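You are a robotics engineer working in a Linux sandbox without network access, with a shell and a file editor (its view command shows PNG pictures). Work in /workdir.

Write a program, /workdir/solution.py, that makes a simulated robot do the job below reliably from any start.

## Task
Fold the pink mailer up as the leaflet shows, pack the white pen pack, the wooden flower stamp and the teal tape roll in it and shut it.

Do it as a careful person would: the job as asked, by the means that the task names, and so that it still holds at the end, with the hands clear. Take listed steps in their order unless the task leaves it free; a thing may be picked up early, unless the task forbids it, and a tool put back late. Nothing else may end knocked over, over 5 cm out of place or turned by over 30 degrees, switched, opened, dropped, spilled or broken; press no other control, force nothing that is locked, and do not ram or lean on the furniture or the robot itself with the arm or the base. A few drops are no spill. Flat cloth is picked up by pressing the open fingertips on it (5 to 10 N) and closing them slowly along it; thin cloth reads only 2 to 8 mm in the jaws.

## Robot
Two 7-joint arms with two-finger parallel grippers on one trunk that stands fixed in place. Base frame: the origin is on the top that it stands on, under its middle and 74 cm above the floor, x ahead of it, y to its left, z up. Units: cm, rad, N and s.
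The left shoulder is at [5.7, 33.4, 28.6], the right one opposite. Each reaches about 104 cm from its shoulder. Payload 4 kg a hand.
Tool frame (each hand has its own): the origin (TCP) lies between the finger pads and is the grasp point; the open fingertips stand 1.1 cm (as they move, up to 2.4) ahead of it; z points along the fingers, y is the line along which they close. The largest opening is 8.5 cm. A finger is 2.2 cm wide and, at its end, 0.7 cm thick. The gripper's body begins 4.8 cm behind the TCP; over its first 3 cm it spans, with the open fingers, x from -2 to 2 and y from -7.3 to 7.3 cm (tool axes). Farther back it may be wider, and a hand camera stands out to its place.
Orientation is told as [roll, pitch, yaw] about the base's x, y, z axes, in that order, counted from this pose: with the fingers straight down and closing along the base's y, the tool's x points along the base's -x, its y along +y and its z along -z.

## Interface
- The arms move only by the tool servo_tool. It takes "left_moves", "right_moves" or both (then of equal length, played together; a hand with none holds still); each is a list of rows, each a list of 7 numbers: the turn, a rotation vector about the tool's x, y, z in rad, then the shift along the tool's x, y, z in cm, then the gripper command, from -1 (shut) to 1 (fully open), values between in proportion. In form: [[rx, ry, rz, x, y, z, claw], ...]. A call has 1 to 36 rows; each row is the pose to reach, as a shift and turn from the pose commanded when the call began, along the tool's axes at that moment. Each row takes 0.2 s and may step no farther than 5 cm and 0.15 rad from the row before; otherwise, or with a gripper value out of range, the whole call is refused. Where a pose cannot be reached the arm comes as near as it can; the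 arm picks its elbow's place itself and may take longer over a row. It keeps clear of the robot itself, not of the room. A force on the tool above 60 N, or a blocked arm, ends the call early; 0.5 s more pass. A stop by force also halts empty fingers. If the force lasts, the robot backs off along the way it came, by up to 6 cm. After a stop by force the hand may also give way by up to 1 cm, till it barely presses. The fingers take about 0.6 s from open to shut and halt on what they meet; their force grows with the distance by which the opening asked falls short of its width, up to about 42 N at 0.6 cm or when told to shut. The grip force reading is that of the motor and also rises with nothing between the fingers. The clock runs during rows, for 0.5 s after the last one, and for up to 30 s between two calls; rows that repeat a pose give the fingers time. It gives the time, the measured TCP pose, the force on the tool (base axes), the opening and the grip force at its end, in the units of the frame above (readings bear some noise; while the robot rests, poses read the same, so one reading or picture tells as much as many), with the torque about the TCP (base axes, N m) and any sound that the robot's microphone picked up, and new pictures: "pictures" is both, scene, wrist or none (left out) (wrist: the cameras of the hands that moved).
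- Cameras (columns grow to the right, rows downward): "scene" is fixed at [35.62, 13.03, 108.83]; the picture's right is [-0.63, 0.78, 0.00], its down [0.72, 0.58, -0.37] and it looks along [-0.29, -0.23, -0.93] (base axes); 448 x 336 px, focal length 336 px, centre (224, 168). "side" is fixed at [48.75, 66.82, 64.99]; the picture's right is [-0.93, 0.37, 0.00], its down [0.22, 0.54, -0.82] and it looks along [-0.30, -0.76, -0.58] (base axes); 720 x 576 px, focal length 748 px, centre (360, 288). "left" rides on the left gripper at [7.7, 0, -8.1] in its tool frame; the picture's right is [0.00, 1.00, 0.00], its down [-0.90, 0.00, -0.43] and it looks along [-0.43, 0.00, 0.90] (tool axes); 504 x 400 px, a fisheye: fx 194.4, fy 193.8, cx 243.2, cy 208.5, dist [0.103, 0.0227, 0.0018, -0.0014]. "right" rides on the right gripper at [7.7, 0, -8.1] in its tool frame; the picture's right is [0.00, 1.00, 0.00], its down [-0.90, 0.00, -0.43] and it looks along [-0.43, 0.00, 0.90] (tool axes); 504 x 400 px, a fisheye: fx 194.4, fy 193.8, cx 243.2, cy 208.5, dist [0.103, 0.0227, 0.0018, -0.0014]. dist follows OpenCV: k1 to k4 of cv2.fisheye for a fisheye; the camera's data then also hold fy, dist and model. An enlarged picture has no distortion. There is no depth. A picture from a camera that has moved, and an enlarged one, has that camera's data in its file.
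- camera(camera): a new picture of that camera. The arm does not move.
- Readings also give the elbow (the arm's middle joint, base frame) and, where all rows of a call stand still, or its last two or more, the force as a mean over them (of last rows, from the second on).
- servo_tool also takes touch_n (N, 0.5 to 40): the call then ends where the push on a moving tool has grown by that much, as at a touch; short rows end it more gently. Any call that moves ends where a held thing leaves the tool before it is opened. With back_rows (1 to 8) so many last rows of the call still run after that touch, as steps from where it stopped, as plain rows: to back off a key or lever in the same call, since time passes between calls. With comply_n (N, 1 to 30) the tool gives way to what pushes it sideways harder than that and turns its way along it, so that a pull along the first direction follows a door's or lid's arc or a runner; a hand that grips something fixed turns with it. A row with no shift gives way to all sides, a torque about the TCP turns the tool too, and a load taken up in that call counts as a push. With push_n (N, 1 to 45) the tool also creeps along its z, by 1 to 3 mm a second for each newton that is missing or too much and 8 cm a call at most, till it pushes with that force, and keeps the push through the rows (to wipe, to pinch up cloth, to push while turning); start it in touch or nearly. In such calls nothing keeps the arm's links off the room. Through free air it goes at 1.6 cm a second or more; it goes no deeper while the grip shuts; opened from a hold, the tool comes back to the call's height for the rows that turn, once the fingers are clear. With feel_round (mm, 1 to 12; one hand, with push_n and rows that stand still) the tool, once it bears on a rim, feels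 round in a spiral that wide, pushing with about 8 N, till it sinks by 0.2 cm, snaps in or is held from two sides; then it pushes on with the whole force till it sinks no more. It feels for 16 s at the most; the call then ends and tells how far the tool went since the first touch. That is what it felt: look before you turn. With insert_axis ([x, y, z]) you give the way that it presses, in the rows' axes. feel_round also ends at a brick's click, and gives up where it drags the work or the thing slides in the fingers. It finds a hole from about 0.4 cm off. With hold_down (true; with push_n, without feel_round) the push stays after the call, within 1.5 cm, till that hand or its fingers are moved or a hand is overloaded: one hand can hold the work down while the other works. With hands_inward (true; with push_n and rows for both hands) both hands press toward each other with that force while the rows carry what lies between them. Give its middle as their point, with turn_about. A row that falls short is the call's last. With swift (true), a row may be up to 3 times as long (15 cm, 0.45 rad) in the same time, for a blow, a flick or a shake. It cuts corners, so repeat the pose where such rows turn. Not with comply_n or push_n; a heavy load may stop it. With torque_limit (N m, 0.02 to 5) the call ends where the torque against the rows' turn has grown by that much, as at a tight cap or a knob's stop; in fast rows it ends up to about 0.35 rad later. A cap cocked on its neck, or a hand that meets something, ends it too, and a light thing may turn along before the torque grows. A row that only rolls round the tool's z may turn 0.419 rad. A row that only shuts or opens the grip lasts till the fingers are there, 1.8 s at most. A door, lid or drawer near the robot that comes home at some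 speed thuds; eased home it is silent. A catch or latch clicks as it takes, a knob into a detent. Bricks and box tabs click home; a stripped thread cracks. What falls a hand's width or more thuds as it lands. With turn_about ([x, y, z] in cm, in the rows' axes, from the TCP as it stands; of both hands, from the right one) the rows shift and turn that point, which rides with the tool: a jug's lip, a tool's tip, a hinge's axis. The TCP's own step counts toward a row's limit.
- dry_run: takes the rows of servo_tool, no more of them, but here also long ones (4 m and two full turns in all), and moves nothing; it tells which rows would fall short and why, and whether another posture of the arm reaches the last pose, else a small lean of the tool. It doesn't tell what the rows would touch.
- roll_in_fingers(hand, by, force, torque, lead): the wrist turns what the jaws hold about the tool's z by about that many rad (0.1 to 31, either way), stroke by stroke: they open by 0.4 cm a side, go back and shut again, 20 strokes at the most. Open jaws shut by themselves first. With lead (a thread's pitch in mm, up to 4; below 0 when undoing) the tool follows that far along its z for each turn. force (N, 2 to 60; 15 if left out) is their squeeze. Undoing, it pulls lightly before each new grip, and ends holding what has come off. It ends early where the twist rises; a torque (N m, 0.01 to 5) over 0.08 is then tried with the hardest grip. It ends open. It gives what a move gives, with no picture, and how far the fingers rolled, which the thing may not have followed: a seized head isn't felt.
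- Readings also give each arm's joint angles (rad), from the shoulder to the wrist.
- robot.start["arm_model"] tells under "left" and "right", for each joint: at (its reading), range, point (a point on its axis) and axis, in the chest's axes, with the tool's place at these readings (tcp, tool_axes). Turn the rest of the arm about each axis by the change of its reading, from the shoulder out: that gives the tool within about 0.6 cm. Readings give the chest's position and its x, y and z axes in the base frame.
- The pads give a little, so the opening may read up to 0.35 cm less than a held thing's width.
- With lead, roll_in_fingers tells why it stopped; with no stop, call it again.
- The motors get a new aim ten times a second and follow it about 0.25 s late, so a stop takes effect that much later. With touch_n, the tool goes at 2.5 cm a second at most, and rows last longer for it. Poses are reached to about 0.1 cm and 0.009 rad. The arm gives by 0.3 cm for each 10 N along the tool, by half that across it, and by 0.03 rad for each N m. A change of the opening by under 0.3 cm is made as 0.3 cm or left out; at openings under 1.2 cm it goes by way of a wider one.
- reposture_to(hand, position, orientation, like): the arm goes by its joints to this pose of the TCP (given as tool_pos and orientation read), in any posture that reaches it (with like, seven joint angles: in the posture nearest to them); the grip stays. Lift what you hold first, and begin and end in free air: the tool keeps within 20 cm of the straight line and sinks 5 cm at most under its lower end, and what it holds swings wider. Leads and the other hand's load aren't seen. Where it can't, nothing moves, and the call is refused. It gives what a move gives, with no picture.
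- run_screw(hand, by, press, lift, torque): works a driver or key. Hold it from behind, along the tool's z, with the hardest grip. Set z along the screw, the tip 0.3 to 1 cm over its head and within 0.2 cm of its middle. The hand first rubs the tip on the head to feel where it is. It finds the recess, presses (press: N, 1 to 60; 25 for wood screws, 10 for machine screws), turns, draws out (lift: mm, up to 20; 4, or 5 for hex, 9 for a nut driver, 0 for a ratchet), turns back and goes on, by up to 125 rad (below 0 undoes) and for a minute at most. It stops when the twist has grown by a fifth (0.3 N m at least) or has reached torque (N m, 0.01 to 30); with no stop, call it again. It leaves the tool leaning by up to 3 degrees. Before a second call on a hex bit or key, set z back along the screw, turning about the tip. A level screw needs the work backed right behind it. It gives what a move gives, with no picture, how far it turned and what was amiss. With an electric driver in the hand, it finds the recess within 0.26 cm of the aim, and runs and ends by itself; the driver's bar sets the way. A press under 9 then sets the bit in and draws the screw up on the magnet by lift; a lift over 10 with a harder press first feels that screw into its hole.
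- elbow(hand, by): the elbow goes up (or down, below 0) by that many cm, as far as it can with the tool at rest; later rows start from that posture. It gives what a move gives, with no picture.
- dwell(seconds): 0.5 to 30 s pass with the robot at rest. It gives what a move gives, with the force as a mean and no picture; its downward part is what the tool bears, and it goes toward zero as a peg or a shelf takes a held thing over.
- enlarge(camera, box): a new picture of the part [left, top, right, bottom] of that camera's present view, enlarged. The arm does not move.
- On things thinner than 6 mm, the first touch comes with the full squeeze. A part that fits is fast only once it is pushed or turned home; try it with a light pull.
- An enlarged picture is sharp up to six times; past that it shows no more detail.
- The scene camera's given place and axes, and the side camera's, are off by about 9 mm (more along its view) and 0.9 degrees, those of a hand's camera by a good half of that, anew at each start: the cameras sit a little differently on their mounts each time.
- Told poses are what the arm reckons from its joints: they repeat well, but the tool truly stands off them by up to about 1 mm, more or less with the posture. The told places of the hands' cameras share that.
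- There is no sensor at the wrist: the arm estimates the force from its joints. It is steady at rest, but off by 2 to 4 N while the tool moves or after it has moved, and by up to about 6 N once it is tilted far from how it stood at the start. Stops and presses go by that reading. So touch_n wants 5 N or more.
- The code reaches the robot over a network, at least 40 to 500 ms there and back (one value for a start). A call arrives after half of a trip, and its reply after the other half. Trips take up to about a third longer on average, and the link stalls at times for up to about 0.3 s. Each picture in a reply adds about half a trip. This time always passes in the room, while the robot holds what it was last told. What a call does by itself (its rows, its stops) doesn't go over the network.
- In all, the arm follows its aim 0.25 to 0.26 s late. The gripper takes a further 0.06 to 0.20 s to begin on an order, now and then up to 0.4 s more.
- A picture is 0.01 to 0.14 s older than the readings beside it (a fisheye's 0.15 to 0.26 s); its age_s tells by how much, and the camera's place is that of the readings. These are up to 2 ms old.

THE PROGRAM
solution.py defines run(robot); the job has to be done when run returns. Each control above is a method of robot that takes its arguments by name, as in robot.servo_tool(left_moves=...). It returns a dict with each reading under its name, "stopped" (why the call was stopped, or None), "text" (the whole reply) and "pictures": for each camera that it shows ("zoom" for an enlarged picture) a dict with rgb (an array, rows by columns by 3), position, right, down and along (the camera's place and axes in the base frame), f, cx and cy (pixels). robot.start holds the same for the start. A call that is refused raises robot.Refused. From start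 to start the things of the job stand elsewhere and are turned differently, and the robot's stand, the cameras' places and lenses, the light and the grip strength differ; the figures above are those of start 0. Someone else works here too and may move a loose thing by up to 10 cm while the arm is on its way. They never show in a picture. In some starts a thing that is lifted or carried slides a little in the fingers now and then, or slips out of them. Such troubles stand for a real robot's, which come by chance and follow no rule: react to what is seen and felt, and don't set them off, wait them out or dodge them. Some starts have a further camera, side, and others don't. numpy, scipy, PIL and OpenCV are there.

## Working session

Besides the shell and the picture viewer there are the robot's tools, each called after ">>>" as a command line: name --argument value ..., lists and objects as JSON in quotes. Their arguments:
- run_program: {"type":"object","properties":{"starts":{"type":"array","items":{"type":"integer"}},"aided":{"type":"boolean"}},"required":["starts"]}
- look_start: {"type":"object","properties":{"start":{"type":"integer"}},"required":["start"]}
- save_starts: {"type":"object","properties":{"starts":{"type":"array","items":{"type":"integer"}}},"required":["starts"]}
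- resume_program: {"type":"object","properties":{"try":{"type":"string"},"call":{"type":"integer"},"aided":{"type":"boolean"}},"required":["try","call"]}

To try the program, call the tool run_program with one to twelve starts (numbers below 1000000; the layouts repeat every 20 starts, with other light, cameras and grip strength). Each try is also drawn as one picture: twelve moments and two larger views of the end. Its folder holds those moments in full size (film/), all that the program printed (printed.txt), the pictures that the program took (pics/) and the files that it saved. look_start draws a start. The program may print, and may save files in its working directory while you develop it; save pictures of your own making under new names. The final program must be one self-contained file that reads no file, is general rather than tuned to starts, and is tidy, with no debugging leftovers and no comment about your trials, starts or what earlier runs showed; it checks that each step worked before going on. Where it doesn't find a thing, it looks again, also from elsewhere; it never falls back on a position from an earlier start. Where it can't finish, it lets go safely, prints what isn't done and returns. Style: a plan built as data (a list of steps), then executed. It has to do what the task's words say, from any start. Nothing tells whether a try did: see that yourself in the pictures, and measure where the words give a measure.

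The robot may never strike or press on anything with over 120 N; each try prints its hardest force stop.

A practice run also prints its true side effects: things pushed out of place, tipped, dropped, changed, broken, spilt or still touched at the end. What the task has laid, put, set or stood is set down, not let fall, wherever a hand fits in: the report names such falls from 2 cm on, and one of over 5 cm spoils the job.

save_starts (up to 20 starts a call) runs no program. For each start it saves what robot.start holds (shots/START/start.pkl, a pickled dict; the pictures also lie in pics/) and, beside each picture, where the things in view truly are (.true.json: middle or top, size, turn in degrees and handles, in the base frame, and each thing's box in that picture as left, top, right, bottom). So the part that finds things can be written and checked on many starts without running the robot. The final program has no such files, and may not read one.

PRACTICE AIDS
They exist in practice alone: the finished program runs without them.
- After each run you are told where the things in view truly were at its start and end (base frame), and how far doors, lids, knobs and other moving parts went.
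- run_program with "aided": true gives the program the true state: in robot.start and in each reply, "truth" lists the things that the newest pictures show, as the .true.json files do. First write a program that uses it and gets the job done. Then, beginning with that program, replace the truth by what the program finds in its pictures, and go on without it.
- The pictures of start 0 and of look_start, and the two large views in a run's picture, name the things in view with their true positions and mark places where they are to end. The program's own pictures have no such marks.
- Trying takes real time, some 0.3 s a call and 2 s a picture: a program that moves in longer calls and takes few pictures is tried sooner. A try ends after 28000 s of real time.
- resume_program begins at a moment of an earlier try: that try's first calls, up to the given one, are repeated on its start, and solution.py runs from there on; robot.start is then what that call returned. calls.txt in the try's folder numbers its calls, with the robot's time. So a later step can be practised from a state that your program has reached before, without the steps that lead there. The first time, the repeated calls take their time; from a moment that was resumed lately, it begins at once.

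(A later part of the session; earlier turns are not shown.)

View /workdir/v/m.png

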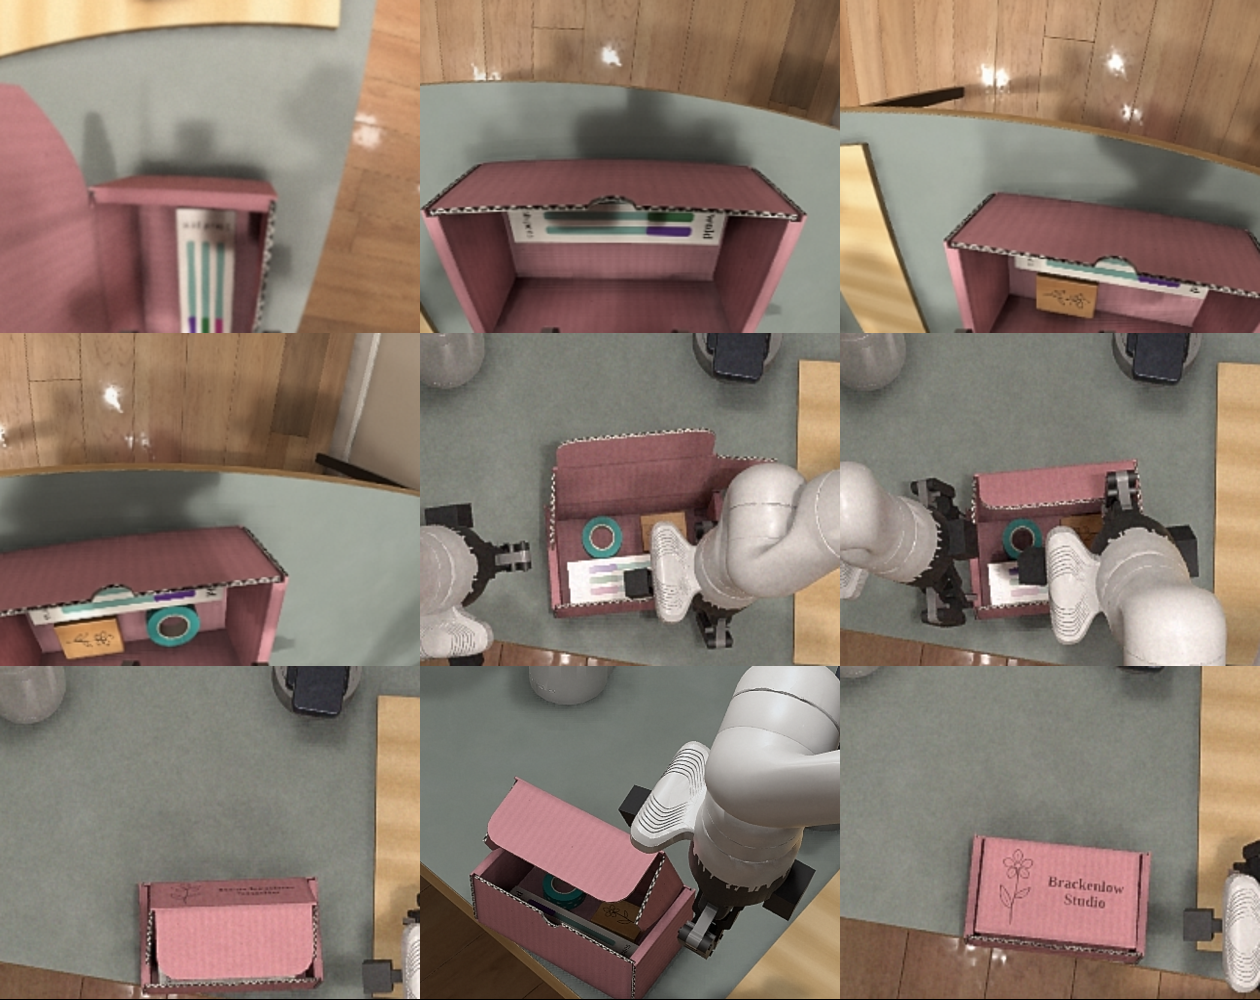

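```bash
cd /workdir && ls && wc -l src/* && cmp solution.py v/final1.py && ls -d tries/067* 2>/dev/null || ls -d */067* 
```

```text
build.sh
e1.py
e2.py
e3.py
e4.py
e5.py
e6.py
e7.py
e8.py
e9.py
ed.py
fake.py
final.sh
k1.py
k2.py
k3.py
k4.py
last.sh
lib0.py
log.txt
main.py
mkstarts.py
mont.py
noside.py
pics
rect.py
rs.py
runs
shots
show.sh
solution.py
src
st.sh
start0
sum.sh
t1.py
t10.py
t11.py
t12.py
t13.py
t14.py
t15.py
t16.py
t2.py
t3.py
t4.py
t5.py
t6.py
t7.py
t8.py
t9.py
t9b.py
tab.py
v
vt.py
  221 src/a_core.py
  145 src/c_shapes.py
  218 src/e_eyes.py
  718 src/m_job.py
   13 src/n_run.py.final
   13 src/run_main.txt
    1 src/y_starts.py
  169 src/z_dev.py
   19 src/zz_run.py
 1517 total
runs/067_start1000
runs/067_start10189
runs/067_start2021
runs/067_start3042
runs/067_start4063
runs/067_start5084
runs/067_start6105
runs/067_start7126
runs/067_start8147
runs/067_start9168
```

```bash
cd /workdir && cat solution.py | sed -n 1,420p
```

```text
"""Fold the pink mailer, pack the pen pack, the stamp and the tape roll in it, and shut it.

Lengths are in cm and angles in degrees. The mailer's own frame has its origin on the table under
the middle of its floor, u along the floor's long side, v toward the lid and z up.
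"""
import re
from collections import Counter, namedtuple
from contextlib import suppress
from itertools import product

import cv2
import numpy as np
from scipy import linalg, ndimage
from scipy.spatial.transform import Rotation

# ---------------------------------------------------------------- geometry

X, Y, Z = np.eye(3)
HANDS = ("left", "right")
DOWN = np.diag([-1.0, 1.0, -1.0])  # the tool's axes at zero roll, pitch and yaw
FULL = 8.5  # the largest opening
UPPER_ARM, FOREARM, WRIST = 42.1, 31.4, 31.0
MIRROR = {"left": -1, "right": 1}
SWIVEL = {"left": (-35, 55), "right": (0, 55)}  # how far each elbow may swing outward
HOME = {"left": (32, 12, 22), "right": (44, -32, 20)}
BRISK = {"step": 8.0, "twist": 20.0, "swift": True}
Pose = namedtuple("Pose", "p R gap")


class Failed(Exception):
    """A step could not be done."""


def require(condition, otherwise):
    if not condition:
        raise Failed(otherwise)


def vec(*a):
    return np.array(a, float)


def unit(v):
    return np.asarray(v, float) / np.linalg.norm(v)


def sin(a):
    return np.sin(np.radians(a))


def cos(a):
    return np.cos(np.radians(a))


def wrap(a):
    return (a + 180) % 360 - 180


def azimuth(v):
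    return np.degrees(np.arctan2(v[1], v[0]))


def turn(rotvec):
    """The rotation matrix of a rotation vector in degrees."""
    return cv2.Rodrigues(np.radians(np.asarray(rotvec, float)))[0]


def tool(camera, lean_u=0.0, lean_v=0.0):
    """Tool axes with the camera toward that azimuth and the hand leaning toward +u and +v."""
    return turn(vec(-lean_v, lean_u, 0)) @ turn(Z * (camera + 180)) @ DOWN


def tool_angles(R):
    """The inverse of tool()."""
    up = -R[:, 2]
    lean = up[:2] * np.degrees(np.arccos(np.clip(up[2], -1, 1))) / max(np.hypot(*up[:2]), 1e-9)
    return vec(azimuth(turn(vec(lean[1], -lean[0], 0)) @ R[:, 0]), *lean)


def reach(gap):
    """How far the fingertips stand ahead of the TCP at this opening."""
    return float(np.interp(gap, [0, 2, 4, 6, 7.5, FULL], [2.4, 2.38, 2.2, 1.85, 1.45, 1.1]))


# ---------------------------------------------------------------- arms


class Arms:
    """Moves the hands through poses given in the base frame."""

    def __init__(self, robot):
        self.robot = robot
        self.last = robot.start
        self.heard = ""
        self.aim = {hand: self.measured(hand) for hand in HANDS}
        chest = vec(*self.last["chest position"])
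        self.shoulder = {"left": chest + vec(5.7, 33.4, 0), "right": chest + vec(5.7, -33.4, 0)}

    def call(self, name, **arguments):
        try:
            reply = getattr(self.robot, name)(**arguments)
        except self.robot.Refused as why:
            raise Failed(f"{name} was refused: {why}") from why
        if "left_tool_pos" in reply:
            self.last = reply
        self.heard += " ".join(re.findall(r"heard: .*", reply["text"]))
        return reply

    def measured(self, hand):
        R = Rotation.from_euler("xyz", self.last[hand + "_orientation"]).as_matrix() @ DOWN
        gap = float(np.clip(self.last[hand + "_gripper_width"], 0, FULL))
        return Pose(vec(*self.last[hand + "_tool_pos"]), R, gap)

    def force(self, hand):
        return vec(*self.last[hand + "_wrist_force"])

    def move(self, paths, step=4.0, twist=8.0, laden=False, **options):
        """Run each hand through its list of poses, in rows of at most that shift and turn.

        Returns whether a touch that was asked for ended the move. Any other stop is a failure, except that
        card may slide off the fingers of a hand that is not laden.
        """
        rows = {hand: [] for hand in paths}
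        now = dict(self.aim)
        for k in range(max(map(len, paths.values()))):
            goal = {hand: path[min(k, len(path) - 1)] for hand, path in paths.items()}
            spin = {h: Rotation.from_matrix(now[h].R.T @ goal[h].R).as_rotvec(degrees=True) for h in goal}
            need = max(max(np.linalg.norm(goal[h].p - now[h].p) / step, np.linalg.norm(spin[h]) / twist) for h in goal)
            for t in np.linspace(0, 1, max(int(np.ceil(need - 1e-6)), 1) + 1)[1:]:
                for h, g in goal.items():
                    rows[h].append(Pose(now[h].p + t * (g.p - now[h].p), now[h].R @ turn(t * spin[h]), g.gap))
            now.update(goal)
        first, total = 0, max(map(len, rows.values()))
        while first < total:
            part = {hand: rows[hand][first:first + 36] for hand in rows}
            moves = {hand + "_moves": [self.row(self.aim[hand], pose) for pose in part[hand]] for hand in part}
            reply = self.call("servo_tool", **moves, **options)
            why = reply["stopped"] or ("out of reach" if "out of reach" in reply["text"] else None)
            for hand, poses in part.items():
                self.aim[hand] = poses[-1]
                if why or "push_n" in options:
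                    self.aim[hand] = self.measured(hand)._replace(gap=poses[-1].gap)
            if why and not laden and "left the tool" in reply["text"]:
                done = first + int(re.search(r"row (\d+)", reply["text"]).group(1)) - 1
                return self.move({hand: rows[hand][done:] for hand in rows}, step, twist, **options)
            if why and "touch_n" in options and "left the tool" not in reply["text"]:
                return True
            if why:
                raise Failed(why)
            first += 36
        return False

    @staticmethod
    def row(start, pose):
        spin = Rotation.from_matrix(start.R.T @ pose.R).as_rotvec()
        return [*map(float, spin), *map(float, start.R.T @ (pose.p - start.p)), 2 * pose.gap / FULL - 1]

    def swivel(self, hand):
        """How far the elbow is swung outward from its highest place."""
        pose = self.aim[hand]
        n = unit(pose.p - WRIST * pose.R[:, 2] - self.shoulder[hand])
        up, elbow = unit(Z - n[2] * n), vec(*self.last[hand + "_elbow"]) - self.shoulder[hand]
        return MIRROR[hand] * azimuth((elbow @ up, elbow @ np.cross(n, up)))

    def posture(self, hand, pose, swivel):
        """The joint angles that reach the pose with the elbow swung outward by that much."""
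        line = pose.p - WRIST * pose.R[:, 2] - self.shoulder[hand]
        d, n = np.linalg.norm(line), unit(line)
        up = turn(n * MIRROR[hand] * swivel) @ unit(Z - n[2] * n)
        along = np.clip((UPPER_ARM ** 2 + d ** 2 - FOREARM ** 2) / (2 * UPPER_ARM * d), -1, 1)
        upper = along * n + np.sqrt(1 - along ** 2) * up
        R, joints = np.eye(3), []
        for link in (upper, unit(line - UPPER_ARM * upper), pose.R[:, 2]):
            local = R.T @ link
            spin, bend = azimuth(local), np.degrees(np.arccos(np.clip(local[2], -1, 1)))
            joints += [-MIRROR[hand] * spin, bend]
            R = R @ turn(Z * spin) @ turn(Y * bend)
        return vec(-joints[0], *joints[1:], -MIRROR[hand] * azimuth(-R.T @ pose.R[:, 0]))

    def travel(self, hand, goal, height=0.0, laden=False):
        """Take a hand through free air: up to that height, across, and down to the goal.

        An empty hand makes a turn that would swing the elbow too far by the joints, at its home.
        """
        start, end = (q._replace(p=vec(*q.p[:2], max(q.p[2], height))) for q in (self.aim[hand], goal))
        low, high = SWIVEL[hand]
        roll = self.posture(hand, end, 0)[6] - self.posture(hand, start, 0)[6]
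        if not laden and abs(roll) > (120 if low < self.swivel(hand) + 0.42 * roll < high else 35):
            self.go_home(hand, goal.R, height)
            start = self.aim[hand]._replace(p=vec(*HOME[hand][:2], max(HOME[hand][2], height)))
        self.move({hand: [start, end, goal]}, **({"laden": True} if laden else BRISK))

    def strain(self, hand, *poses):
        """A measure of how awkward it is for an arm to go from its home through these poses."""
        poses = (poses[0]._replace(p=vec(*HOME[hand])), *poses)
        joints = np.array([self.posture(hand, pose, np.mean(SWIVEL[hand])) for pose in poses])
        spans = vec(*[np.linalg.norm(q.p - WRIST * q.R[:, 2] - self.shoulder[hand]) for q in poses[1:]])
        rolls = np.abs(np.diff(joints[:, 6]))
        excess = np.r_[(np.abs(joints[:, 5:]) - (105, 145)).ravel(), 5 * (np.abs(spans - 46) - 18), rolls - 100]
        return 10 * np.maximum(excess, 0).sum() + rolls.sum() + spans.sum()

    def go_home(self, hand, R=None, height=0.0):
        """Take a hand out of the way, leaning less as it goes, and give it these tool axes there."""
        now = self.aim[hand]
        camera, *lean = tool_angles(now.R)
        home = Pose(vec(*HOME[hand][:2], max(HOME[hand][2], height)), tool(camera, *np.clip(lean, -20, 20)), now.gap)
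        self.move({hand: [now._replace(p=vec(*now.p[:2], max(now.p[2], height))), home]}, **BRISK)
        if R is not None:
            self.reposture(hand, home._replace(R=R))

    def reposture(self, hand, pose):
        """Take a hand to a pose by the joints. A hand that leans outward keeps its elbow high, clear of the room."""
        leans_out = MIRROR[hand] * pose.R[1, 2] > 0.45
        joints = self.posture(hand, pose, 5 if leans_out else np.mean(SWIVEL[hand]))
        reply = self.call("reposture_to", hand=hand, position=pose.p.tolist(), like=np.radians(joints).tolist(),
                          orientation=Rotation.from_matrix(pose.R @ DOWN).as_euler("xyz").tolist())
        self.aim[hand] = self.measured(hand)._replace(gap=pose.gap) if reply["stopped"] else pose
        require(not reply["stopped"], reply["stopped"])

    def wait(self, seconds):
        self.call("dwell", seconds=seconds)


# ---------------------------------------------------------------- shapes

CARD = 0.3  # the card's thickness
SHUT = vec(9.5, 5.4, 7.7)  # an upper corner of the shut box
Fold = namedtuple("Fold", "parent hinge outward plate")


class Plate:
    """A flat piece, with points along its outline, the outward direction at each, and points on its face."""

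    def __init__(self, outline, thickness=CARD, spacing=0.7):
        self.thickness = thickness
        self.corners = np.c_[np.array(outline, float), np.zeros(len(outline))]
        sides = np.roll(self.corners, -1, 0) - self.corners
        up = unit(np.cross(self.corners, sides).sum(0))
        edge, outward = [], []
        for corner, side in zip(self.corners, sides):
            n = max(1, round(np.linalg.norm(side) / spacing))
            edge += [corner + side * (k + 0.5) / n for k in range(n)]
            outward += [unit(np.cross(side, up))] * n
        self.edge, self.outward = np.array(edge), np.array(outward)
        self.face, self.around = ((self.edge + by * self.outward)[1::3] for by in (-0.6, 1.0))


def blank():
    """The mailer's panels as they lie flat. Those that it has twice are named with the sign of their end."""
    def across(*half):
        return Plate([*half, *[(-u, v) for u, v in half[::-1]]])

    folds = {
        "floor": Fold(None, 0 * X, X, across((9.33, -5.15), (9.33, 5.15))),
        "front": Fold("floor", -5.15 * Y, -Y, across((9.15, -5.15), (9.15, -12.45), (1.1, -12.45), (0.55, -11.45))),
        "back": Fold("floor", 5.15 * Y, Y, across((9.15, 5.15), (9.15, 12.48))),
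        "lid": Fold("back", 12.48 * Y, Y, across((8.25, 12.48), (8.25, 22.5))),
        "flap": Fold("lid", 22.5 * Y, Y, across((7.85, 22.5), (7.85, 27.2), (7.2, 28.6), (5.8, 29.22))),
    }
    for s in (1, -1):
        def end(*outline):
            return Plate([(s * u, v) for u, v in outline])

        def along(*half):
            return end(*half, *[(u, -v) for u, v in half[::-1]])

        inner = ((17.31, 4.9), (24.43, 4.65), (24.43, 1), (24.67, 0.9))
        ear = ((9.0, 5.45), (13.75, 5.45), (13.75, 10.6), (11.5, 12.13), (9.0, 12.18))
        wing = ((0, 0.25), (1.5, 0.45), (3, 1.1), (4.6, 2.3), (5.7, 3.6), (6.42, 4.7), (6.42, 7.2), (0, 9.3))
        folds["outer", s] = Fold("floor", 9.33 * s * X, s * X, along((9.33, 5.32), (16.63, 5.32)))
        folds["top", s] = Fold(("outer", s), 16.63 * s * X, s * X, along((16.63, 4.9), (17.31, 4.9)))
        folds["inner", s] = Fold(("top", s), 17.31 * s * X, s * X, along(*inner))
        folds["front ear", s] = Fold("front", 9.0 * s * X, s * X, end(*[(u, -v) for u, v in ear]))
        folds["back ear", s] = Fold("back", 9.0 * s * X, s * X, end(*ear))
        folds["wing", s] = Fold("lid", 8.17 * s * X, s * X, end(*[(8.17 + w, 12.48 + r) for w, r in wing]))
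    return folds


FOLDS = blank()


class Mailer:
    """The mailer in a state: x, y and yaw of its floor, and the angle of each fold that is not flat."""

    @staticmethod
    def parts(state):
        frames = {None: (turn(Z * state["yaw"]), vec(state["x"], state["y"], CARD / 2))}
        for name, fold in FOLDS.items():
            (R, t), bend = frames[fold.parent], turn(state.get(name, 0) * vec(fold.outward[1], -fold.outward[0], 0))
            frames[name] = R @ bend, t + R @ (fold.hinge - bend @ fold.hinge)
        return [(fold.plate, *frames[name]) for name, fold in FOLDS.items()]

    @staticmethod
    def colour(r, g, b):
        return np.clip(5 * (r + b - 2 * g) / (r + 80), -0.3, 1.1)


class Thing:
    """A thing to pack, in a state: x, y and z of the middle of its underside, its yaw and its pitch.

    One whose sides are much darker than its top is known by its top alone.
    """

    def __init__(self, name, size, colour, is_round=False, by_top=False):
        self.name, self.size, self.colour = name, vec(*size), colour
        corners = [(cos(a), sin(a)) for a in range(0, 360, 15)] if is_round else [(1, -1), (1, 1), (-1, 1), (-1, -1)]
        self.plate = Plate(corners * self.size[:2] / 2, 0 if by_top else size[2], 0.5)
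        self.turns = [0] if is_round else np.arange(0, 180, 60 / size[0])

    def parts(self, state):
        R = turn(Z * state["yaw"]) @ turn(Y * state.get("pitch", 0))
        return [(self.plate, R, foot_of(state) + R[:, 2] * (self.size[2] - self.plate.thickness / 2))]


def foot_of(state):
    return vec(state["x"], state["y"], state["z"])


def woody(r, g, b):
    red, yellow = np.log((r + 15) / (g + 15)), np.log((g + 15) / (b + 15))
    return 2 * np.min([3.3 * red, 6.6 * yellow - 0.3, (r - b) / 22 - 0.2], 0).clip(0, 1.25) ** 3


def teal(r, g, b):
    return np.clip(4 * (g - r) / (g + 40) - 0.15, 0, 1.2)


def white(r, g, b):
    return 3 * np.log(np.maximum(b, 70) / 130) + teal(r, g, b)


STAMP = Thing("wooden flower stamp", (5.0, 3.8, 1.8), woody)
TAPE = Thing("teal tape roll", (4.4, 4.4, 1.6), teal, is_round=True)
PEN = Thing("white pen pack", (14.8, 4.4, 1.7), white, by_top=True)
PEN_OVER_BOX = Thing(PEN.name, PEN.size, lambda *rgb: -Mailer.colour(*rgb))


def rim(parts, eye):
    """The outline points in sight from the eye: their part, their place in it, and their outward direction there."""
    owner = np.concatenate([np.full(len(part[0].edge), k) for k, part in enumerate(parts)])
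    local = []
    for plate, R, t in parts:
        seen_from = (eye - t) @ R
        side = np.full(len(plate.edge), np.sign(seen_from[2]))
        if plate.thickness > CARD:
            side[((seen_from - plate.edge) * plate.outward).sum(1) > 0] *= -1
        local.append(plate.edge + np.outer(side, Z * plate.thickness / 2))
    local, outward = np.concatenate(local), np.concatenate([part[0].outward for part in parts])
    points, free = placed(parts, owner, local), np.ones(len(owner), bool)
    for k, (plate, R, t) in enumerate(parts):
        a, b = (eye - t) @ R, (points - t) @ R
        hit = (a + (b - a) * (a[2] / (a[2] - b[:, 2] + 1e-9))[:, None])[:, :2]
        inside = ((hit > plate.corners.min(0)[:2] + 0.1) & (hit < plate.corners.max(0)[:2] - 0.1)).all(1)
        free &= ~(inside & (a[2] * b[:, 2] < 0) & (owner != k))
    return owner[free], local[free], outward[free]


def placed(parts, owner, local):
    """Points of parts in the base frame."""
    R, t = (np.array([part[k] for part in parts]) for k in (1, 2))
    return np.einsum("nij,nj->ni", R[owner], local) + t[owner]


def outline(shape, state):
    """All outline points of a shape in the base frame."""
    return np.concatenate([plate.edge @ R.T + t for plate, R, t in shape.parts(state)])


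# ---------------------------------------------------------------- eyes

CAMERAS = ("scene", "side", *HANDS)
Fit = namedtuple("Fit", "state doubt support errors trust")


def sample(image, pixels):
    """The image's values at these places, and zero outside it."""
    return cv2.remap(image, (pixels - 0.5).astype(np.float32), None, cv2.INTER_LINEAR)


class View:
    """One picture. Its camera's error is a shift and a turn in the axes of the camera's mount."""

    def __init__(self, camera, picture, mount=np.eye(3)):
        self.index, self.picture, self.mount = CAMERAS.index(camera), picture, mount
        self.maps = {}
        self.correct(np.zeros((len(CAMERAS), 6)))

    def correct(self, errors):
        error = errors[self.index]
        self.eye = vec(*self.picture["position"]) + self.mount @ error[:3]
        self.axes = turn(self.mount @ error[3:]) @ np.array([self.picture[k] for k in ("right", "down", "along")]).T
        return self

    def project(self, points):
        c, d = self.picture, (points - self.eye) @ self.axes
        if c.get("model") == "fisheye":
            r = np.hypot(d[..., 0], d[..., 1]) + 1e-9
            angle = np.arctan2(r, np.maximum(d[..., 2], 0))
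            scale = angle * np.polyval([*c["dist"][::-1], 1], angle ** 2) / r * np.where(angle < 1.08, 1, 9)
        else:
            scale = 1 / np.maximum(d[..., 2], 1)
        return d[..., :2] * scale[..., None] * (c["f"], c.get("fy", c["f"])) + (c["cx"], c["cy"])

    def map(self, shape):
        """How much each pixel looks like the shape's colour, and how that changes to the right and down."""
        if shape not in self.maps:
            rgb = cv2.GaussianBlur(np.asarray(self.picture["rgb"], np.float32), (0, 0), 0.7)
            like = shape.colour(*cv2.split(rgb))
            slope = [ndimage.gaussian_filter(like, 1.0, order) for order in ((0, 1), (1, 0))]
            self.maps[shape] = like, np.dstack(slope)
        return self.maps[shape]

    def silhouette(self, points):
        """The pixels that the hull of these points covers."""
        mask = np.zeros(self.picture["rgb"].shape[:2], np.uint8)
        return cv2.fillConvexPoly(mask, cv2.convexHull(self.project(points).astype(np.int32)), 1) > 0

    def overhang(self, shape, inner, outer):
        """The area of the shape's colour between the hulls of these two sets of points."""
        between = (self.map(shape)[0] > 0.7) & self.silhouette(outer) & ~self.silhouette(inner)
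```

```bash
cd /workdir && cat solution.py | sed -n 420,900p
```

```text
        between = (self.map(shape)[0] > 0.7) & self.silhouette(outer) & ~self.silhouette(inner)
        return between.sum() * (np.linalg.norm(inner.mean(0) - self.eye) / self.picture["f"]) ** 2

    def match(self, shape, parts, span):
        """Pair outline points with the places, within that span, where the shape's colour ends.

        Gives for each pair the part, the point in it, the pixel, the outward direction and the size of a pixel.
        """
        owner, local, outward = rim(parts, self.eye)
        points = placed(parts, owner, local)
        pixel = self.project(points)
        ahead, out = (self.project(placed(parts, owner, local + 0.05 * direction)) - pixel
                      for direction in (np.cross(Z, outward), outward))
        normal = ahead[:, ::-1] * (1, -1) / (np.linalg.norm(ahead, axis=1, keepdims=True) + 1e-9)
        normal *= np.sign((normal * out).sum(1))[:, None]
        size = np.linalg.norm(points - self.eye, axis=1) / self.picture["f"]
        line, stride = np.arange(-20, 21), np.maximum(span / size, 2.5) / 20
        slope = sample(self.map(shape)[1], pixel[:, None] + (stride[:, None] * line)[..., None] * normal[:, None])
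        drop = -np.einsum("nkc,nc->nk", slope, normal)
        askew = np.abs(np.einsum("nkc,nc->nk", slope, normal[:, ::-1] * (1, -1)))
        before, here, after = drop[:, :-2], drop[:, 1:-1], drop[:, 2:]
        worth = (here > before) * (here >= after) * (here > 0.1) * (here > 2.2 * askew[:, 1:-1]) * np.minimum(here, 0.3)
        best = np.arange(len(owner)), (worth * (1 - (line[1:-1] / 26) ** 2)).argmax(1)
        found = worth[best] > 0
        offset = line[1:-1][best[1]] + (after - before)[best] / np.maximum(4 * here - 2 * (before + after), 1e-9)[best]
        target = pixel + (stride * offset)[:, None] * normal
        return owner[found], local[found], target[found], normal[found], size[found]


def support(views, shape, state, span=0.2):
    """The number of outline points that the views bear out. An edge that two parts claim counts for the first alone."""
    parts, total = shape.parts(state), 0
    for view in views:
        owner, _, pixel, normal, size = view.match(shape, parts, span)
        shared = (np.linalg.norm(pixel[:, None] - pixel, axis=2) * size < 0.45) & (normal @ normal.T > 0.8)
        total += int((~(shared & (owner[:, None] < owner)).any(0)).sum())
    return total


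def certainty(views, thing, state):
    """Roughly the number of views that bear out a thing's whole outline."""
    return sum((support([view], thing, state) / len(thing.plate.edge)) ** 2 for view in views)


class Eyes:
    """Takes pictures, fits shapes to them, and learns how far each camera is off its told place."""

    def __init__(self, arms):
        self.arms = arms
        pictures = arms.robot.start["pictures"]
        self.fixed = {name: View(name, pictures[name]) for name in CAMERAS[:2] if name in pictures}
        self.errors = np.zeros((len(CAMERAS), 6))
        self.trust = np.diag(np.repeat([1.0, 0.7, 1.0, 0.7, 0.4, 0.4, 0.4, 0.4], 3) ** -2)

    def look(self, point, radius, hands=HANDS):
        """Views of what lies within that radius of a point, from the fixed cameras and those of these hands."""
        views = []
        for name, view in self.fixed.items():
            full = vec(*view.picture["rgb"].shape[1::-1])
            part = np.clip(2 * radius * view.picture["f"] / np.linalg.norm(point - view.eye) / full[1], 1 / 6, 1)
            corner = np.clip(view.correct(self.errors).project(point) - part * full / 2, 0, (1 - part) * full)
            reply = self.arms.call("enlarge", camera=name, box=[int(k) for k in (*corner, *(corner + part * full))])
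            views.append(View(name, reply["pictures"]["zoom"]).correct(self.errors))
        return [*views, *map(self.glance, hands)]

    def glance(self, hand):
        picture = self.arms.call("camera", camera=hand)["pictures"][hand]
        return View(hand, picture, self.arms.measured(hand).R).correct(self.errors)

    @staticmethod
    def search(views, shape, state, radius, turns, cell=0.5, count=1):
        """So many states, shifted within that radius and turned by these angles, that best cover the shape's colour.

        A shape of one piece has to stand out from what lies round it on every side.
        """
        parts = shape.parts({**state, "x": 0, "y": 0})
        points = np.concatenate([plate.face @ R.T + t for plate, R, t in parts])
        around = np.concatenate([plate.around @ R.T + t for plate, R, t in parts])
        n, margin = int(radius / cell), int(np.hypot(*around.T[:2]).max() / cell) + 1
        steps = np.arange(-n - margin, n + margin + 1) * cell
        grid = np.stack(np.meshgrid(state["x"] + steps, state["y"] + steps, 0, indexing="ij"), -1)[:, :, 0]
        levels = np.round(points[:, 2] / 1.5)
        planes = {level: grid + Z * points[levels == level, 2].mean() for level in set(levels)}
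        layers = {level: np.array([sample(view.map(shape)[0], view.project(plane)) for view in views])
                  for level, plane in planes.items()}

        def colour(point, level):
            i, j = np.round(point[:2] / cell).astype(int) + margin
            return layers[level][:, i:i + 2 * n + 1, j:j + 2 * n + 1]

        scores = np.zeros((len(turns), 2 * n + 1, 2 * n + 1))
        for k, angle in enumerate(turns):
            pairs = zip(points @ turn(-Z * angle), around @ turn(-Z * angle), levels)
            if len(parts) > 1:
                scores[k] = sum(colour(point, level) for point, _, level in pairs).sum(0)
            else:
                contrast = sum(np.tanh(2.5 * (colour(point, level) - colour(beside, level)))
                               for point, beside, level in pairs)
                scores[k] = (contrast ** 3).sum(0)
        top = scores.max(0)
        peaks = sorted(zip(*np.nonzero(top == ndimage.maximum_filter(top, 9))), key=lambda ij: -top[ij])[:count]
        return [{**state, "x": state["x"] + (i - n) * cell, "y": state["y"] + (j - n) * cell,
                 "yaw": state["yaw"] + turns[scores[:, i, j].argmax()]} for i, j in peaks]

    def spot(self, views, thing, state, radius):
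        """The state of a thing that lies within that radius of where this state has it."""
        def best_of(guesses):
            fits = [self.fit(views, thing, guess, {"x": 2, "y": 2, "z": 0.15, "yaw": 10}, 0.9) for guess in guesses]
            return max(fits, key=lambda fit: certainty(views, thing, fit.state))

        rough = best_of([state, *self.search(views, thing, state, radius, thing.turns, count=4)]).state
        return best_of({**rough, "yaw": rough["yaw"] + angle} for angle in (0, 45, 90, 135)).state

    def shift(self, view, thing, state, direction):
        """How far along that direction a thing is from where this state has it."""
        guesses = [{**state, **dict(zip("xyz", foot_of(state) + by * direction))} for by in (0, 1.5, -1.5, 3, -3)]
        fits = [self.fit([view], thing, guess, {"x": 1, "y": 1, "z": 0.3, "pitch": 3}, 0.9) for guess in guesses]
        shifts = vec(*[(foot_of(fit.state) - foot_of(state)) @ direction for fit in fits])
        worth = vec(*[fit.support for fit in fits]) - np.abs(shifts)
        require(worth.max() > len(thing.plate.edge) / 4, f"the {thing.name} is not to be seen in the fingers")
        return shifts[worth.argmax()]

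    @staticmethod
    def sweep(views, shape, state, name):
        """The state with that fold at the angle that the views bear out best. In doubt it stays as it is."""
        def worth(angle):
            return support(views, shape, {**state, name: angle}, 0.35) - min(abs(angle - state[name]) / 2, 14)

        return {**state, name: max([state[name], *np.arange(-15, 111, 2.5)], key=worth)}

    def fit(self, views, shape, state, doubt, span=1.5, learn=False):
        """Refine the entries of the state that are in doubt by that much, and with learn the cameras' errors too."""
        n = len(doubt)
        prior, trust = vec(*[state.get(k, 0) for k in doubt]), np.diag(vec(*doubt.values()) ** -2)
        if learn:
            prior, trust = np.r_[prior, self.errors.ravel()], linalg.block_diag(trust, self.trust)

        def arrange(x):
            for view in views:
                view.correct(x[n:].reshape(-1, 6) if learn else self.errors)
            return shape.parts({**state, **dict(zip(doubt, x))})

        def misses(x, matches):
            parts = arrange(x)
            return np.concatenate([((view.project(placed(parts, owner, local)) - target) * normal).sum(1) * size
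                                   for view, (owner, local, target, normal, size) in zip(views, matches)])

        x = prior
        for span in np.geomspace(span, 0.25, 6):
            parts = arrange(x)
            matches = [view.match(shape, parts, span) for view in views]
            noise = np.hypot(0.05, 0.5 * np.concatenate([match[-1] for match in matches]))
            miss = misses(x, matches)
            J = np.array([misses(x + 1e-4 * e, matches) - miss for e in np.eye(len(x))]).T / 1e-4
            J[np.abs(J).max(1, initial=0) > 50] = 0
            step = 0 * x
            for _ in range(5):
                weight = 1 / (4 * noise ** 2 * (1 + ((miss + J @ step) / np.hypot(noise, span / 3)) ** 2) ** 2)
                known = J.T @ (weight[:, None] * J) + trust
                step = np.linalg.solve(known, trust @ (prior - x) - J.T @ (weight * miss))
            x = x + step
        arrange(x)
        state, spread = {**state, **dict(zip(doubt, x))}, np.linalg.inv(known)
        cameras = (x[n:].reshape(-1, 6), np.linalg.inv(spread[n:, n:])) if learn else (self.errors, self.trust)
        return Fit(state, dict(zip(doubt, np.sqrt(np.diag(spread)))), support(views, shape, state), *cameras)


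# ---------------------------------------------------------------- the job

TRIES = 4
OTHER = {"left": "right", "right": "left"}
WORKER = {1: "left", -1: "right"}  # the hand that works at each end of the mailer
NAIL = vec(-1.1, 0, 0)  # the edge of the shut fingertips that faces away from the camera
SQUEEZE = 0.8  # by how much a grip's opening falls short of the thing's width

# Balls (x, y, z, radius) that cover a hand, in its tool frame.
BULK = ((0, 3.6, 1.7, 1.8), (0, -3.6, 1.7, 1.8), (0, 6, -6, 2.5), (0, -6, -6, 2.5), (8.2, 0, -10, 4), (3, 0, -18, 8))

# Where the hands look for the mailer, where the left one looks for the things, and where it waits for the right one.
LOOKOUT = {"right": Pose(vec(32, -26, 20), tool(150), FULL), "left": Pose(vec(32, 8, 20), tool(195), FULL)}
ROUND = [Pose(vec(*point), tool(camera), FULL)
         for *point, camera in ((42, 18, 22, -25), (30, 14, 16, -10), (50, 8, 18, -60), (42, -8, 24, 0))]
PARK = Pose(vec(46, 38, 26), tool(0), FULL)

# The x, y and yaw that the mailer is slid to for each part of the work, so that both arms reach what they need.
BENCH = {"crease": (31, -19, 75), "back": (24, -19, 68), "pack": (26, -11, 96),
         1: (27.6, -19.7, 77.5), -1: (26, -8, 104)}

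# How a thing is gripped: across that width, so far along it, with these tool axes and from one of these sides.
# Over the box it is seen as the shape held, and it may sit off its place in the fingers by that play.
Grip = namedtuple("Grip", "width along axes flips held play")
GRIPS = {PEN: Grip(4.4, 4.5, tool(0, 13), (0, 180), PEN_OVER_BOX, 2.2),
         STAMP: Grip(5.0, 0, tool(270, 0, -15), (0, 180), STAMP, 1.2),
         TAPE: Grip(4.4, 0, tool(270, 0, -15), range(0, 360, 15), TAPE, 1.2)}

# Where a thing goes on the box's floor, its tilt as it lands, its lean on the way in, and the ways round it may lie.
Berth = namedtuple("Berth", "u v tilt lean ways")
BERTHS = {PEN: Berth(0, -1.5, -13, 9, [0, 180]),
          STAMP: Berth(3.3, 2.8, -14, 0, [0]),
          TAPE: Berth(-3.5, 2.7, 13, 0, [0])}
Grasp = namedtuple("Grasp", "thing hand flip way")


def polar(hinge, outward, angle, radius, behind=0.0):
    """A point on a panel folded by that angle, that far from its hinge and behind its middle plane."""
    return (hinge + outward * (radius * cos(angle) + behind * sin(angle))
            + Z * (radius * sin(angle) - behind * cos(angle)))


def eased(count):
    """So many shares of a way, close together at its start and end."""
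    return sin(np.linspace(0, 90, int(count))) ** 2


def place_of(state):
    return vec(state["x"], state["y"], state["yaw"])


def apart(a, b):
    """Roughly how far a thing's parts move between two places."""
    return np.hypot(np.linalg.norm(vec(*a)[:2] - b[:2]), 0.2 * wrap(a[2] - b[2]))


class Job:
    """The steps of the job, and what is known of the mailer as they go."""

    def __init__(self, robot):
        self.arms = Arms(robot)
        self.eyes = Eyes(self.arms)
        self.state = {"x": 22.0, "y": -5.0, "yaw": 0.0}
        self.locked = set()
        self.pressing = None
        self.pinching = None
        self.carrying = None
        self.unpacked = list(BERTHS)
        self.tried = Counter()

    # ------------------------------------------------------------ poses and small moves

    @property
    def place(self):
        return place_of(self.state)

    def point(self, point, place=None):
        """A point of the mailer in the base frame."""
        x, y, yaw = self.place if place is None else place
        return vec(x, y, 0) + turn(Z * yaw) @ vec(*point)

    def at(self, point, R, gap=0.0, spot=(0, 0, 0), place=None):
        """The pose that puts a spot of the hand, counted from between its fingertips, on a point of the mailer."""
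        place = self.place if place is None else place
        return Pose(self.point(point - R @ (vec(*spot) + Z * reach(gap)), place), turn(Z * place[2]) @ R, gap)

    def local(self, point):
        """A point of the base frame in the mailer's frame."""
        return turn(-Z * self.place[2]) @ (point - self.point(0 * Z))

    def where(self, hand, spot=(0, 0, 0)):
        """Where that spot of a hand is in the mailer's frame."""
        q = self.arms.measured(hand)
        return self.local(q.p + q.R @ (vec(*spot) + Z * reach(q.gap)))

    def swung(self, pose, pivot, rotvec):
        """A pose turned about a point of the mailer."""
        pivot, M = self.point(pivot), turn(turn(Z * self.place[2]) @ rotvec)
        return Pose(pivot + M @ (pose.p - pivot), M @ pose.R, pose.gap)

    def go(self, hand, *poses, **options):
        return self.arms.move({hand: list(poses)}, **options)

    def rise(self, hand, by, gap=None):
        q = self.arms.aim[hand]
        self.go(hand, Pose(q.p + Z * by, q.R, q.gap if gap is None else gap))

    def withdraw(self, hand, by):
        q = self.arms.aim[hand]
        self.go(hand, q._replace(p=q.p - by * q.R[:, 2]))

    def bearing(self, point, R, gap, above):
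        """The pose at which the lowest corner of the spread fingertips is that far above a point."""
        return self.at(vec(*point) + Z * (above + 1.1 * abs(R[2, 0])), R, gap)

    def approach(self, hand, goal, height, **options):
        """Take a hand to a pose near the mailer, and follow the mailer if it has been moved meanwhile."""
        for _ in range(4):
            before = self.place
            self.arms.travel(hand, goal(), height)
            self.observe(**options)
            if apart(before, self.place) < 1.2:
                return
        raise Failed("the mailer does not lie still")

    def press(self, hand, point, R, force, height, gap=FULL, **options):
        """Hold the mailer down at a point with spread fingertips."""
        if self.pressing == hand:
            return
        self.approach(hand, lambda: self.bearing(point, R, gap, 4), height, **options)
        self.go(hand, *[self.bearing(point, R, gap, z) for z in (2, 0.4, -0.1, -0.4)])
        q = self.arms.aim[hand]
        self.go(hand, *[q] * 4, push_n=force, hold_down=True, insert_axis=(-q.R[2]).tolist())
        self.pressing = hand
        self.observe()

    def release(self):
        """Take the hand that holds the mailer off it."""
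        if self.pressing:
            hand, self.pressing = self.pressing, None
            self.rise(hand, 2.5)
            self.arms.aim[hand] = self.arms.measured(hand)._replace(gap=self.arms.aim[hand].gap)
        elif self.pinching:
            hand, self.pinching = self.pinching, None
            self.rise(hand, 0, 3.2)
            self.withdraw(hand, 7)

    def pinch(self, hand, pose):
        """Shut the fingers on a panel."""
        self.go(hand, pose)
        require(0.12 < self.arms.measured(hand).gap < 0.7, "the fingers missed the card")

    def slide(self, goal, *escort):
        """Slide the mailer along the table by its pinched wall. The other hand may come along."""
        shift, spin = (goal - self.place) * (1, 1, 0), wrap(goal[2] - self.place[2])
        paths = {hand: [] for hand in (self.pinching, *escort)}
        for share, hand in product(eased(6 + apart(goal, self.place)), paths):
            q = self.swung(self.arms.aim[hand], 0 * Z, Z * share * spin)
            paths[hand].append(q._replace(p=q.p + share * shift))
        self.arms.move(paths, laden=True)
        self.state.update(zip(("x", "y", "yaw"), goal))

    def swing_front(self, angle):
        """Turn the pinched front wall about its crease to that angle."""
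        q, by = self.arms.aim[self.pinching], angle - self.state["front"]
        self.go(self.pinching, *[self.swung(q, (0, -5.15, 0.1), -X * by * share) for share in eased(abs(by) / 6 + 2)])
        self.state["front"] = angle

    # ------------------------------------------------------------ looking

    def observe(self, expected=(), learn=False, radius=12):
        """Measure the mailer's place, which may be off by that radius, and then the folds that are not locked."""
        state, doubt = {**self.state, **dict(expected)}, {"x": 3, "y": 3, "yaw": 10}
        views = self.eyes.look(self.point((0, 6, 3)), 17 + radius)
        guesses = [state]
        if not (self.pressing or self.pinching):
            for a in range(-180, 180, 45) if radius > 20 else [0]:
                guesses += self.eyes.search(views, Mailer, state, radius, range(a - 24, a + 25, 4), radius / 24)
        fits = [self.eyes.fit(views, Mailer, guess, doubt, radius / 8, learn) for guess in guesses]
        best = max(fits, key=lambda fit: fit.support)
        loose = [name for name in FOLDS if name in state and name not in self.locked]
        if loose:
            state = best.state
            for name in loose:
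                if name in (*dict(expected), "back", "lid"):
                    state = self.eyes.sweep(views, Mailer, state, name)
            best = self.eyes.fit(views, Mailer, state, {**doubt, **dict.fromkeys(loose, 4)}, 0.6)
        require(best.support > 100, "the mailer is not to be seen")
        self.state, self.eyes.errors, self.eyes.trust = best.state, best.errors, best.trust
        return best

    def survey(self):
        """Find the flat mailer, and learn the cameras' errors from views of it with the hands in several poses."""
        for hand, pose in LOOKOUT.items():
            self.arms.reposture(hand, pose)
        self.observe(learn=True, radius=32)
        self.arms.go_home("right", tool(self.state["yaw"] - 90))
        self.arms.go_home("left", tool(0))
        self.observe(learn=True)

    # ------------------------------------------------------------ front and back wall

    def hold_floor(self):
        """Hold the flat floor down, to that side of the other hand which leaves the right shoulder free."""
        u = 8 if self.state["yaw"] > 90 else -1.5
        self.press("left", (u, 0, CARD), tool(270, 0, 12), 32, 16, learn="front" not in self.state)

    def pry_front(self):
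        """Raise the front wall by its free edge: a fingertip presses on the edge and follows its arc."""
        hinge, R, length = vec(3, -5.15, CARD / 2), tool(270), 7.25

        def on(angle, radius, shift=0 * Z):
            return self.at(polar(hinge, -Y, angle, radius, CARD / 2) + shift, R, 0, NAIL)

        self.hold_floor()
        self.arms.travel("right", on(0, length + 0.8, 4 * Z), 14)
        self.go("right", *[on(0, length + r, z * Z) for r, z in ((0.8, 3), (0.8, 0.6), (0.8, -0.05), (0.4, -0.05))])
        free, radius = self.arms.force("right"), length - 0.6
        for _ in range(4):
            self.go("right", on(0, radius, -0.05 * Z), step=0.3)
            push = (free - self.arms.force("right")) @ turn(Z * self.place[2]) @ Y
            if push > 11:
                break
            radius -= min(0.45, (14 - push) / 18)
        edge = (hinge - self.where("right", NAIL))[1]
        arc = [on(a, edge - 0.3 * sin(a), Y * (edge - radius) * cos(a)) for a in (1, 3, 6, 10, 15, 20, 26, 33, 40, 48)]
        self.go("right", *arc)
        self.go("right", on(35, 10))
        self.observe({"front": 26})
        require(self.state["front"] > 15, "the front wall lies flat")

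    def crease_back(self):
        """Break the back wall's crease: with that wall held flat, tilt the floor up by the front wall."""
        R = tool(0, 0, -35)
        grip = polar(vec(3.5, -5.15, CARD / 2), -Y, 55, 4.2)
        self.hold_floor()
        under = [self.at((3.5, v, z), R, 4.5, (0, 2.25, 0))
                 for v, z in ((-15, 2.5), (-13.8, 0.75), (-12.5, 0.75), (-11.5, 0.8))]
        self.arms.travel("right", under[0])
        self.go("right", *under[1:], self.at(grip, R, 4.5), step=1.5)
        self.pinch("right", self.at(grip, R))
        self.release()
        self.pinching, self.state["front"] = "right", 55
        self.slide(BENCH["crease"], "left")
        way_out = (self.where("left")[0] + 3.5, 3.5, 8), (12, 3.5, 14)
        self.go("left", *[self.at(point, tool(270, 0, 12), FULL) for point in way_out])
        self.arms.go_home("left", tool(165))
        self.arms.travel("left", self.at((10, 8, 14), tool(90), FULL))
        self.press("left", (3, 10, CARD), tool(90), 20, 0)
        flat = self.arms.aim["right"]

        def tilted(angle):
            return self.swung(self.swung(flat, (0, -5.15, CARD / 2), X * 0.8 * angle), (0, 5.15, CARD / 2), -X * angle)

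        self.go("right", *[tilted(a) for a in range(5, 81, 5)], laden=True)
        self.arms.wait(2)
        self.release()
        self.go("left", self.at((3, 14, 22), tool(90)), self.at((-2, 28, 22), tool(90)))
        self.go("right", *[tilted(a) for a in (*range(70, 0, -10), 3, 0)], laden=True)
        self.slide(BENCH["back"])
        self.swing_front(32)
        self.observe({"back": 35})
        self.release()
        require(self.state["back"] > 25, "the back wall lies flat")

    def raise_back(self):
        """Fold the back wall far over the floor, so that it springs back to upright."""
        def on(angle, radius, lean=30, u=0):
            return self.at(polar(vec(u, 5.15, CARD / 2), Y, angle, radius, CARD / 2), tool(90, 0, lean), 0, NAIL)

        R = tool(270, 0, -46)
        self.press("right", (1, -3.4, CARD), R, 25, 8)
        self.arms.travel("left", on(50, 27, 0, -4), 0 if self.where("left")[1] > 20 else 29)
        self.go("left", on(30, 25.5, 0, -4), on(30, 22, 0, -4), on(42, 22.5, 0, -4),
                on(55, 22, 0, -4), on(65, 21, 5, -3), on(80, 20, 15, -2))
        self.go("left", on(88, 18, 20, -1), on(92, 14, 25), on(95, 10), on(100, 6), step=2)
        self.go("left", *[on(a, 6) for a in (115, 130, 140, 146, 150, 153, 155)])
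        self.arms.wait(6)
        self.go("left", *[on(a, 6) for a in (130, 112, 100, 94, 88, 80)],
                on(65, 7), on(65, 8, 25, 19), on(75, 16, 0, 22))
        self.release()
        self.go("right", self.at((-2, -14, 8), R, FULL))
        self.arms.go_home("left", tool(350))
        self.observe({"front": 33, "back": 85})
        require(self.state["back"] > 68, "the back wall does not stand")

    def hold_front(self, s):
        """Hold the front wall upright with one hand, where the other can work at the end s."""
        hand = OTHER[WORKER[s]]
        if self.pinching == hand:
            return
        if self.pinching:
            self.release()
            self.arms.go_home(WORKER[s], tool(10, 5, 30 * s))

        def on(radius, gap):
            angle = max(self.state["front"], 32)
            point = polar(vec(-6.2 * s, -5.15, 0.1), -Y, angle, radius)
            return self.at(point, turn(X * (90 - angle)) @ tool(90 - 90 * s, -6 * s), gap)

        self.approach(hand, lambda: on(9.5, 3.2), 10 if self.state["front"] < 50 else 14)
        self.go(hand, on(8.5, 3.2), on(3.8, 3.2))
        self.pinch(hand, on(3.8, 0))
        self.pinching, self.state["front"] = hand, max(self.state["front"], 32)
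        self.slide(BENCH[s])
        self.swing_front(90.5)
        self.observe({"front": 90})
        require(self.state["front"] > 84 and apart(self.place, BENCH[s]) < 2, "the front wall is not held upright")

    # ------------------------------------------------------------ the two ends

    def fold_ear(self, s, wall):
        """Fold a wall's ear far inward, so that it springs back to square."""
        hand, side = WORKER[s], 1 if wall == "back" else -1
```

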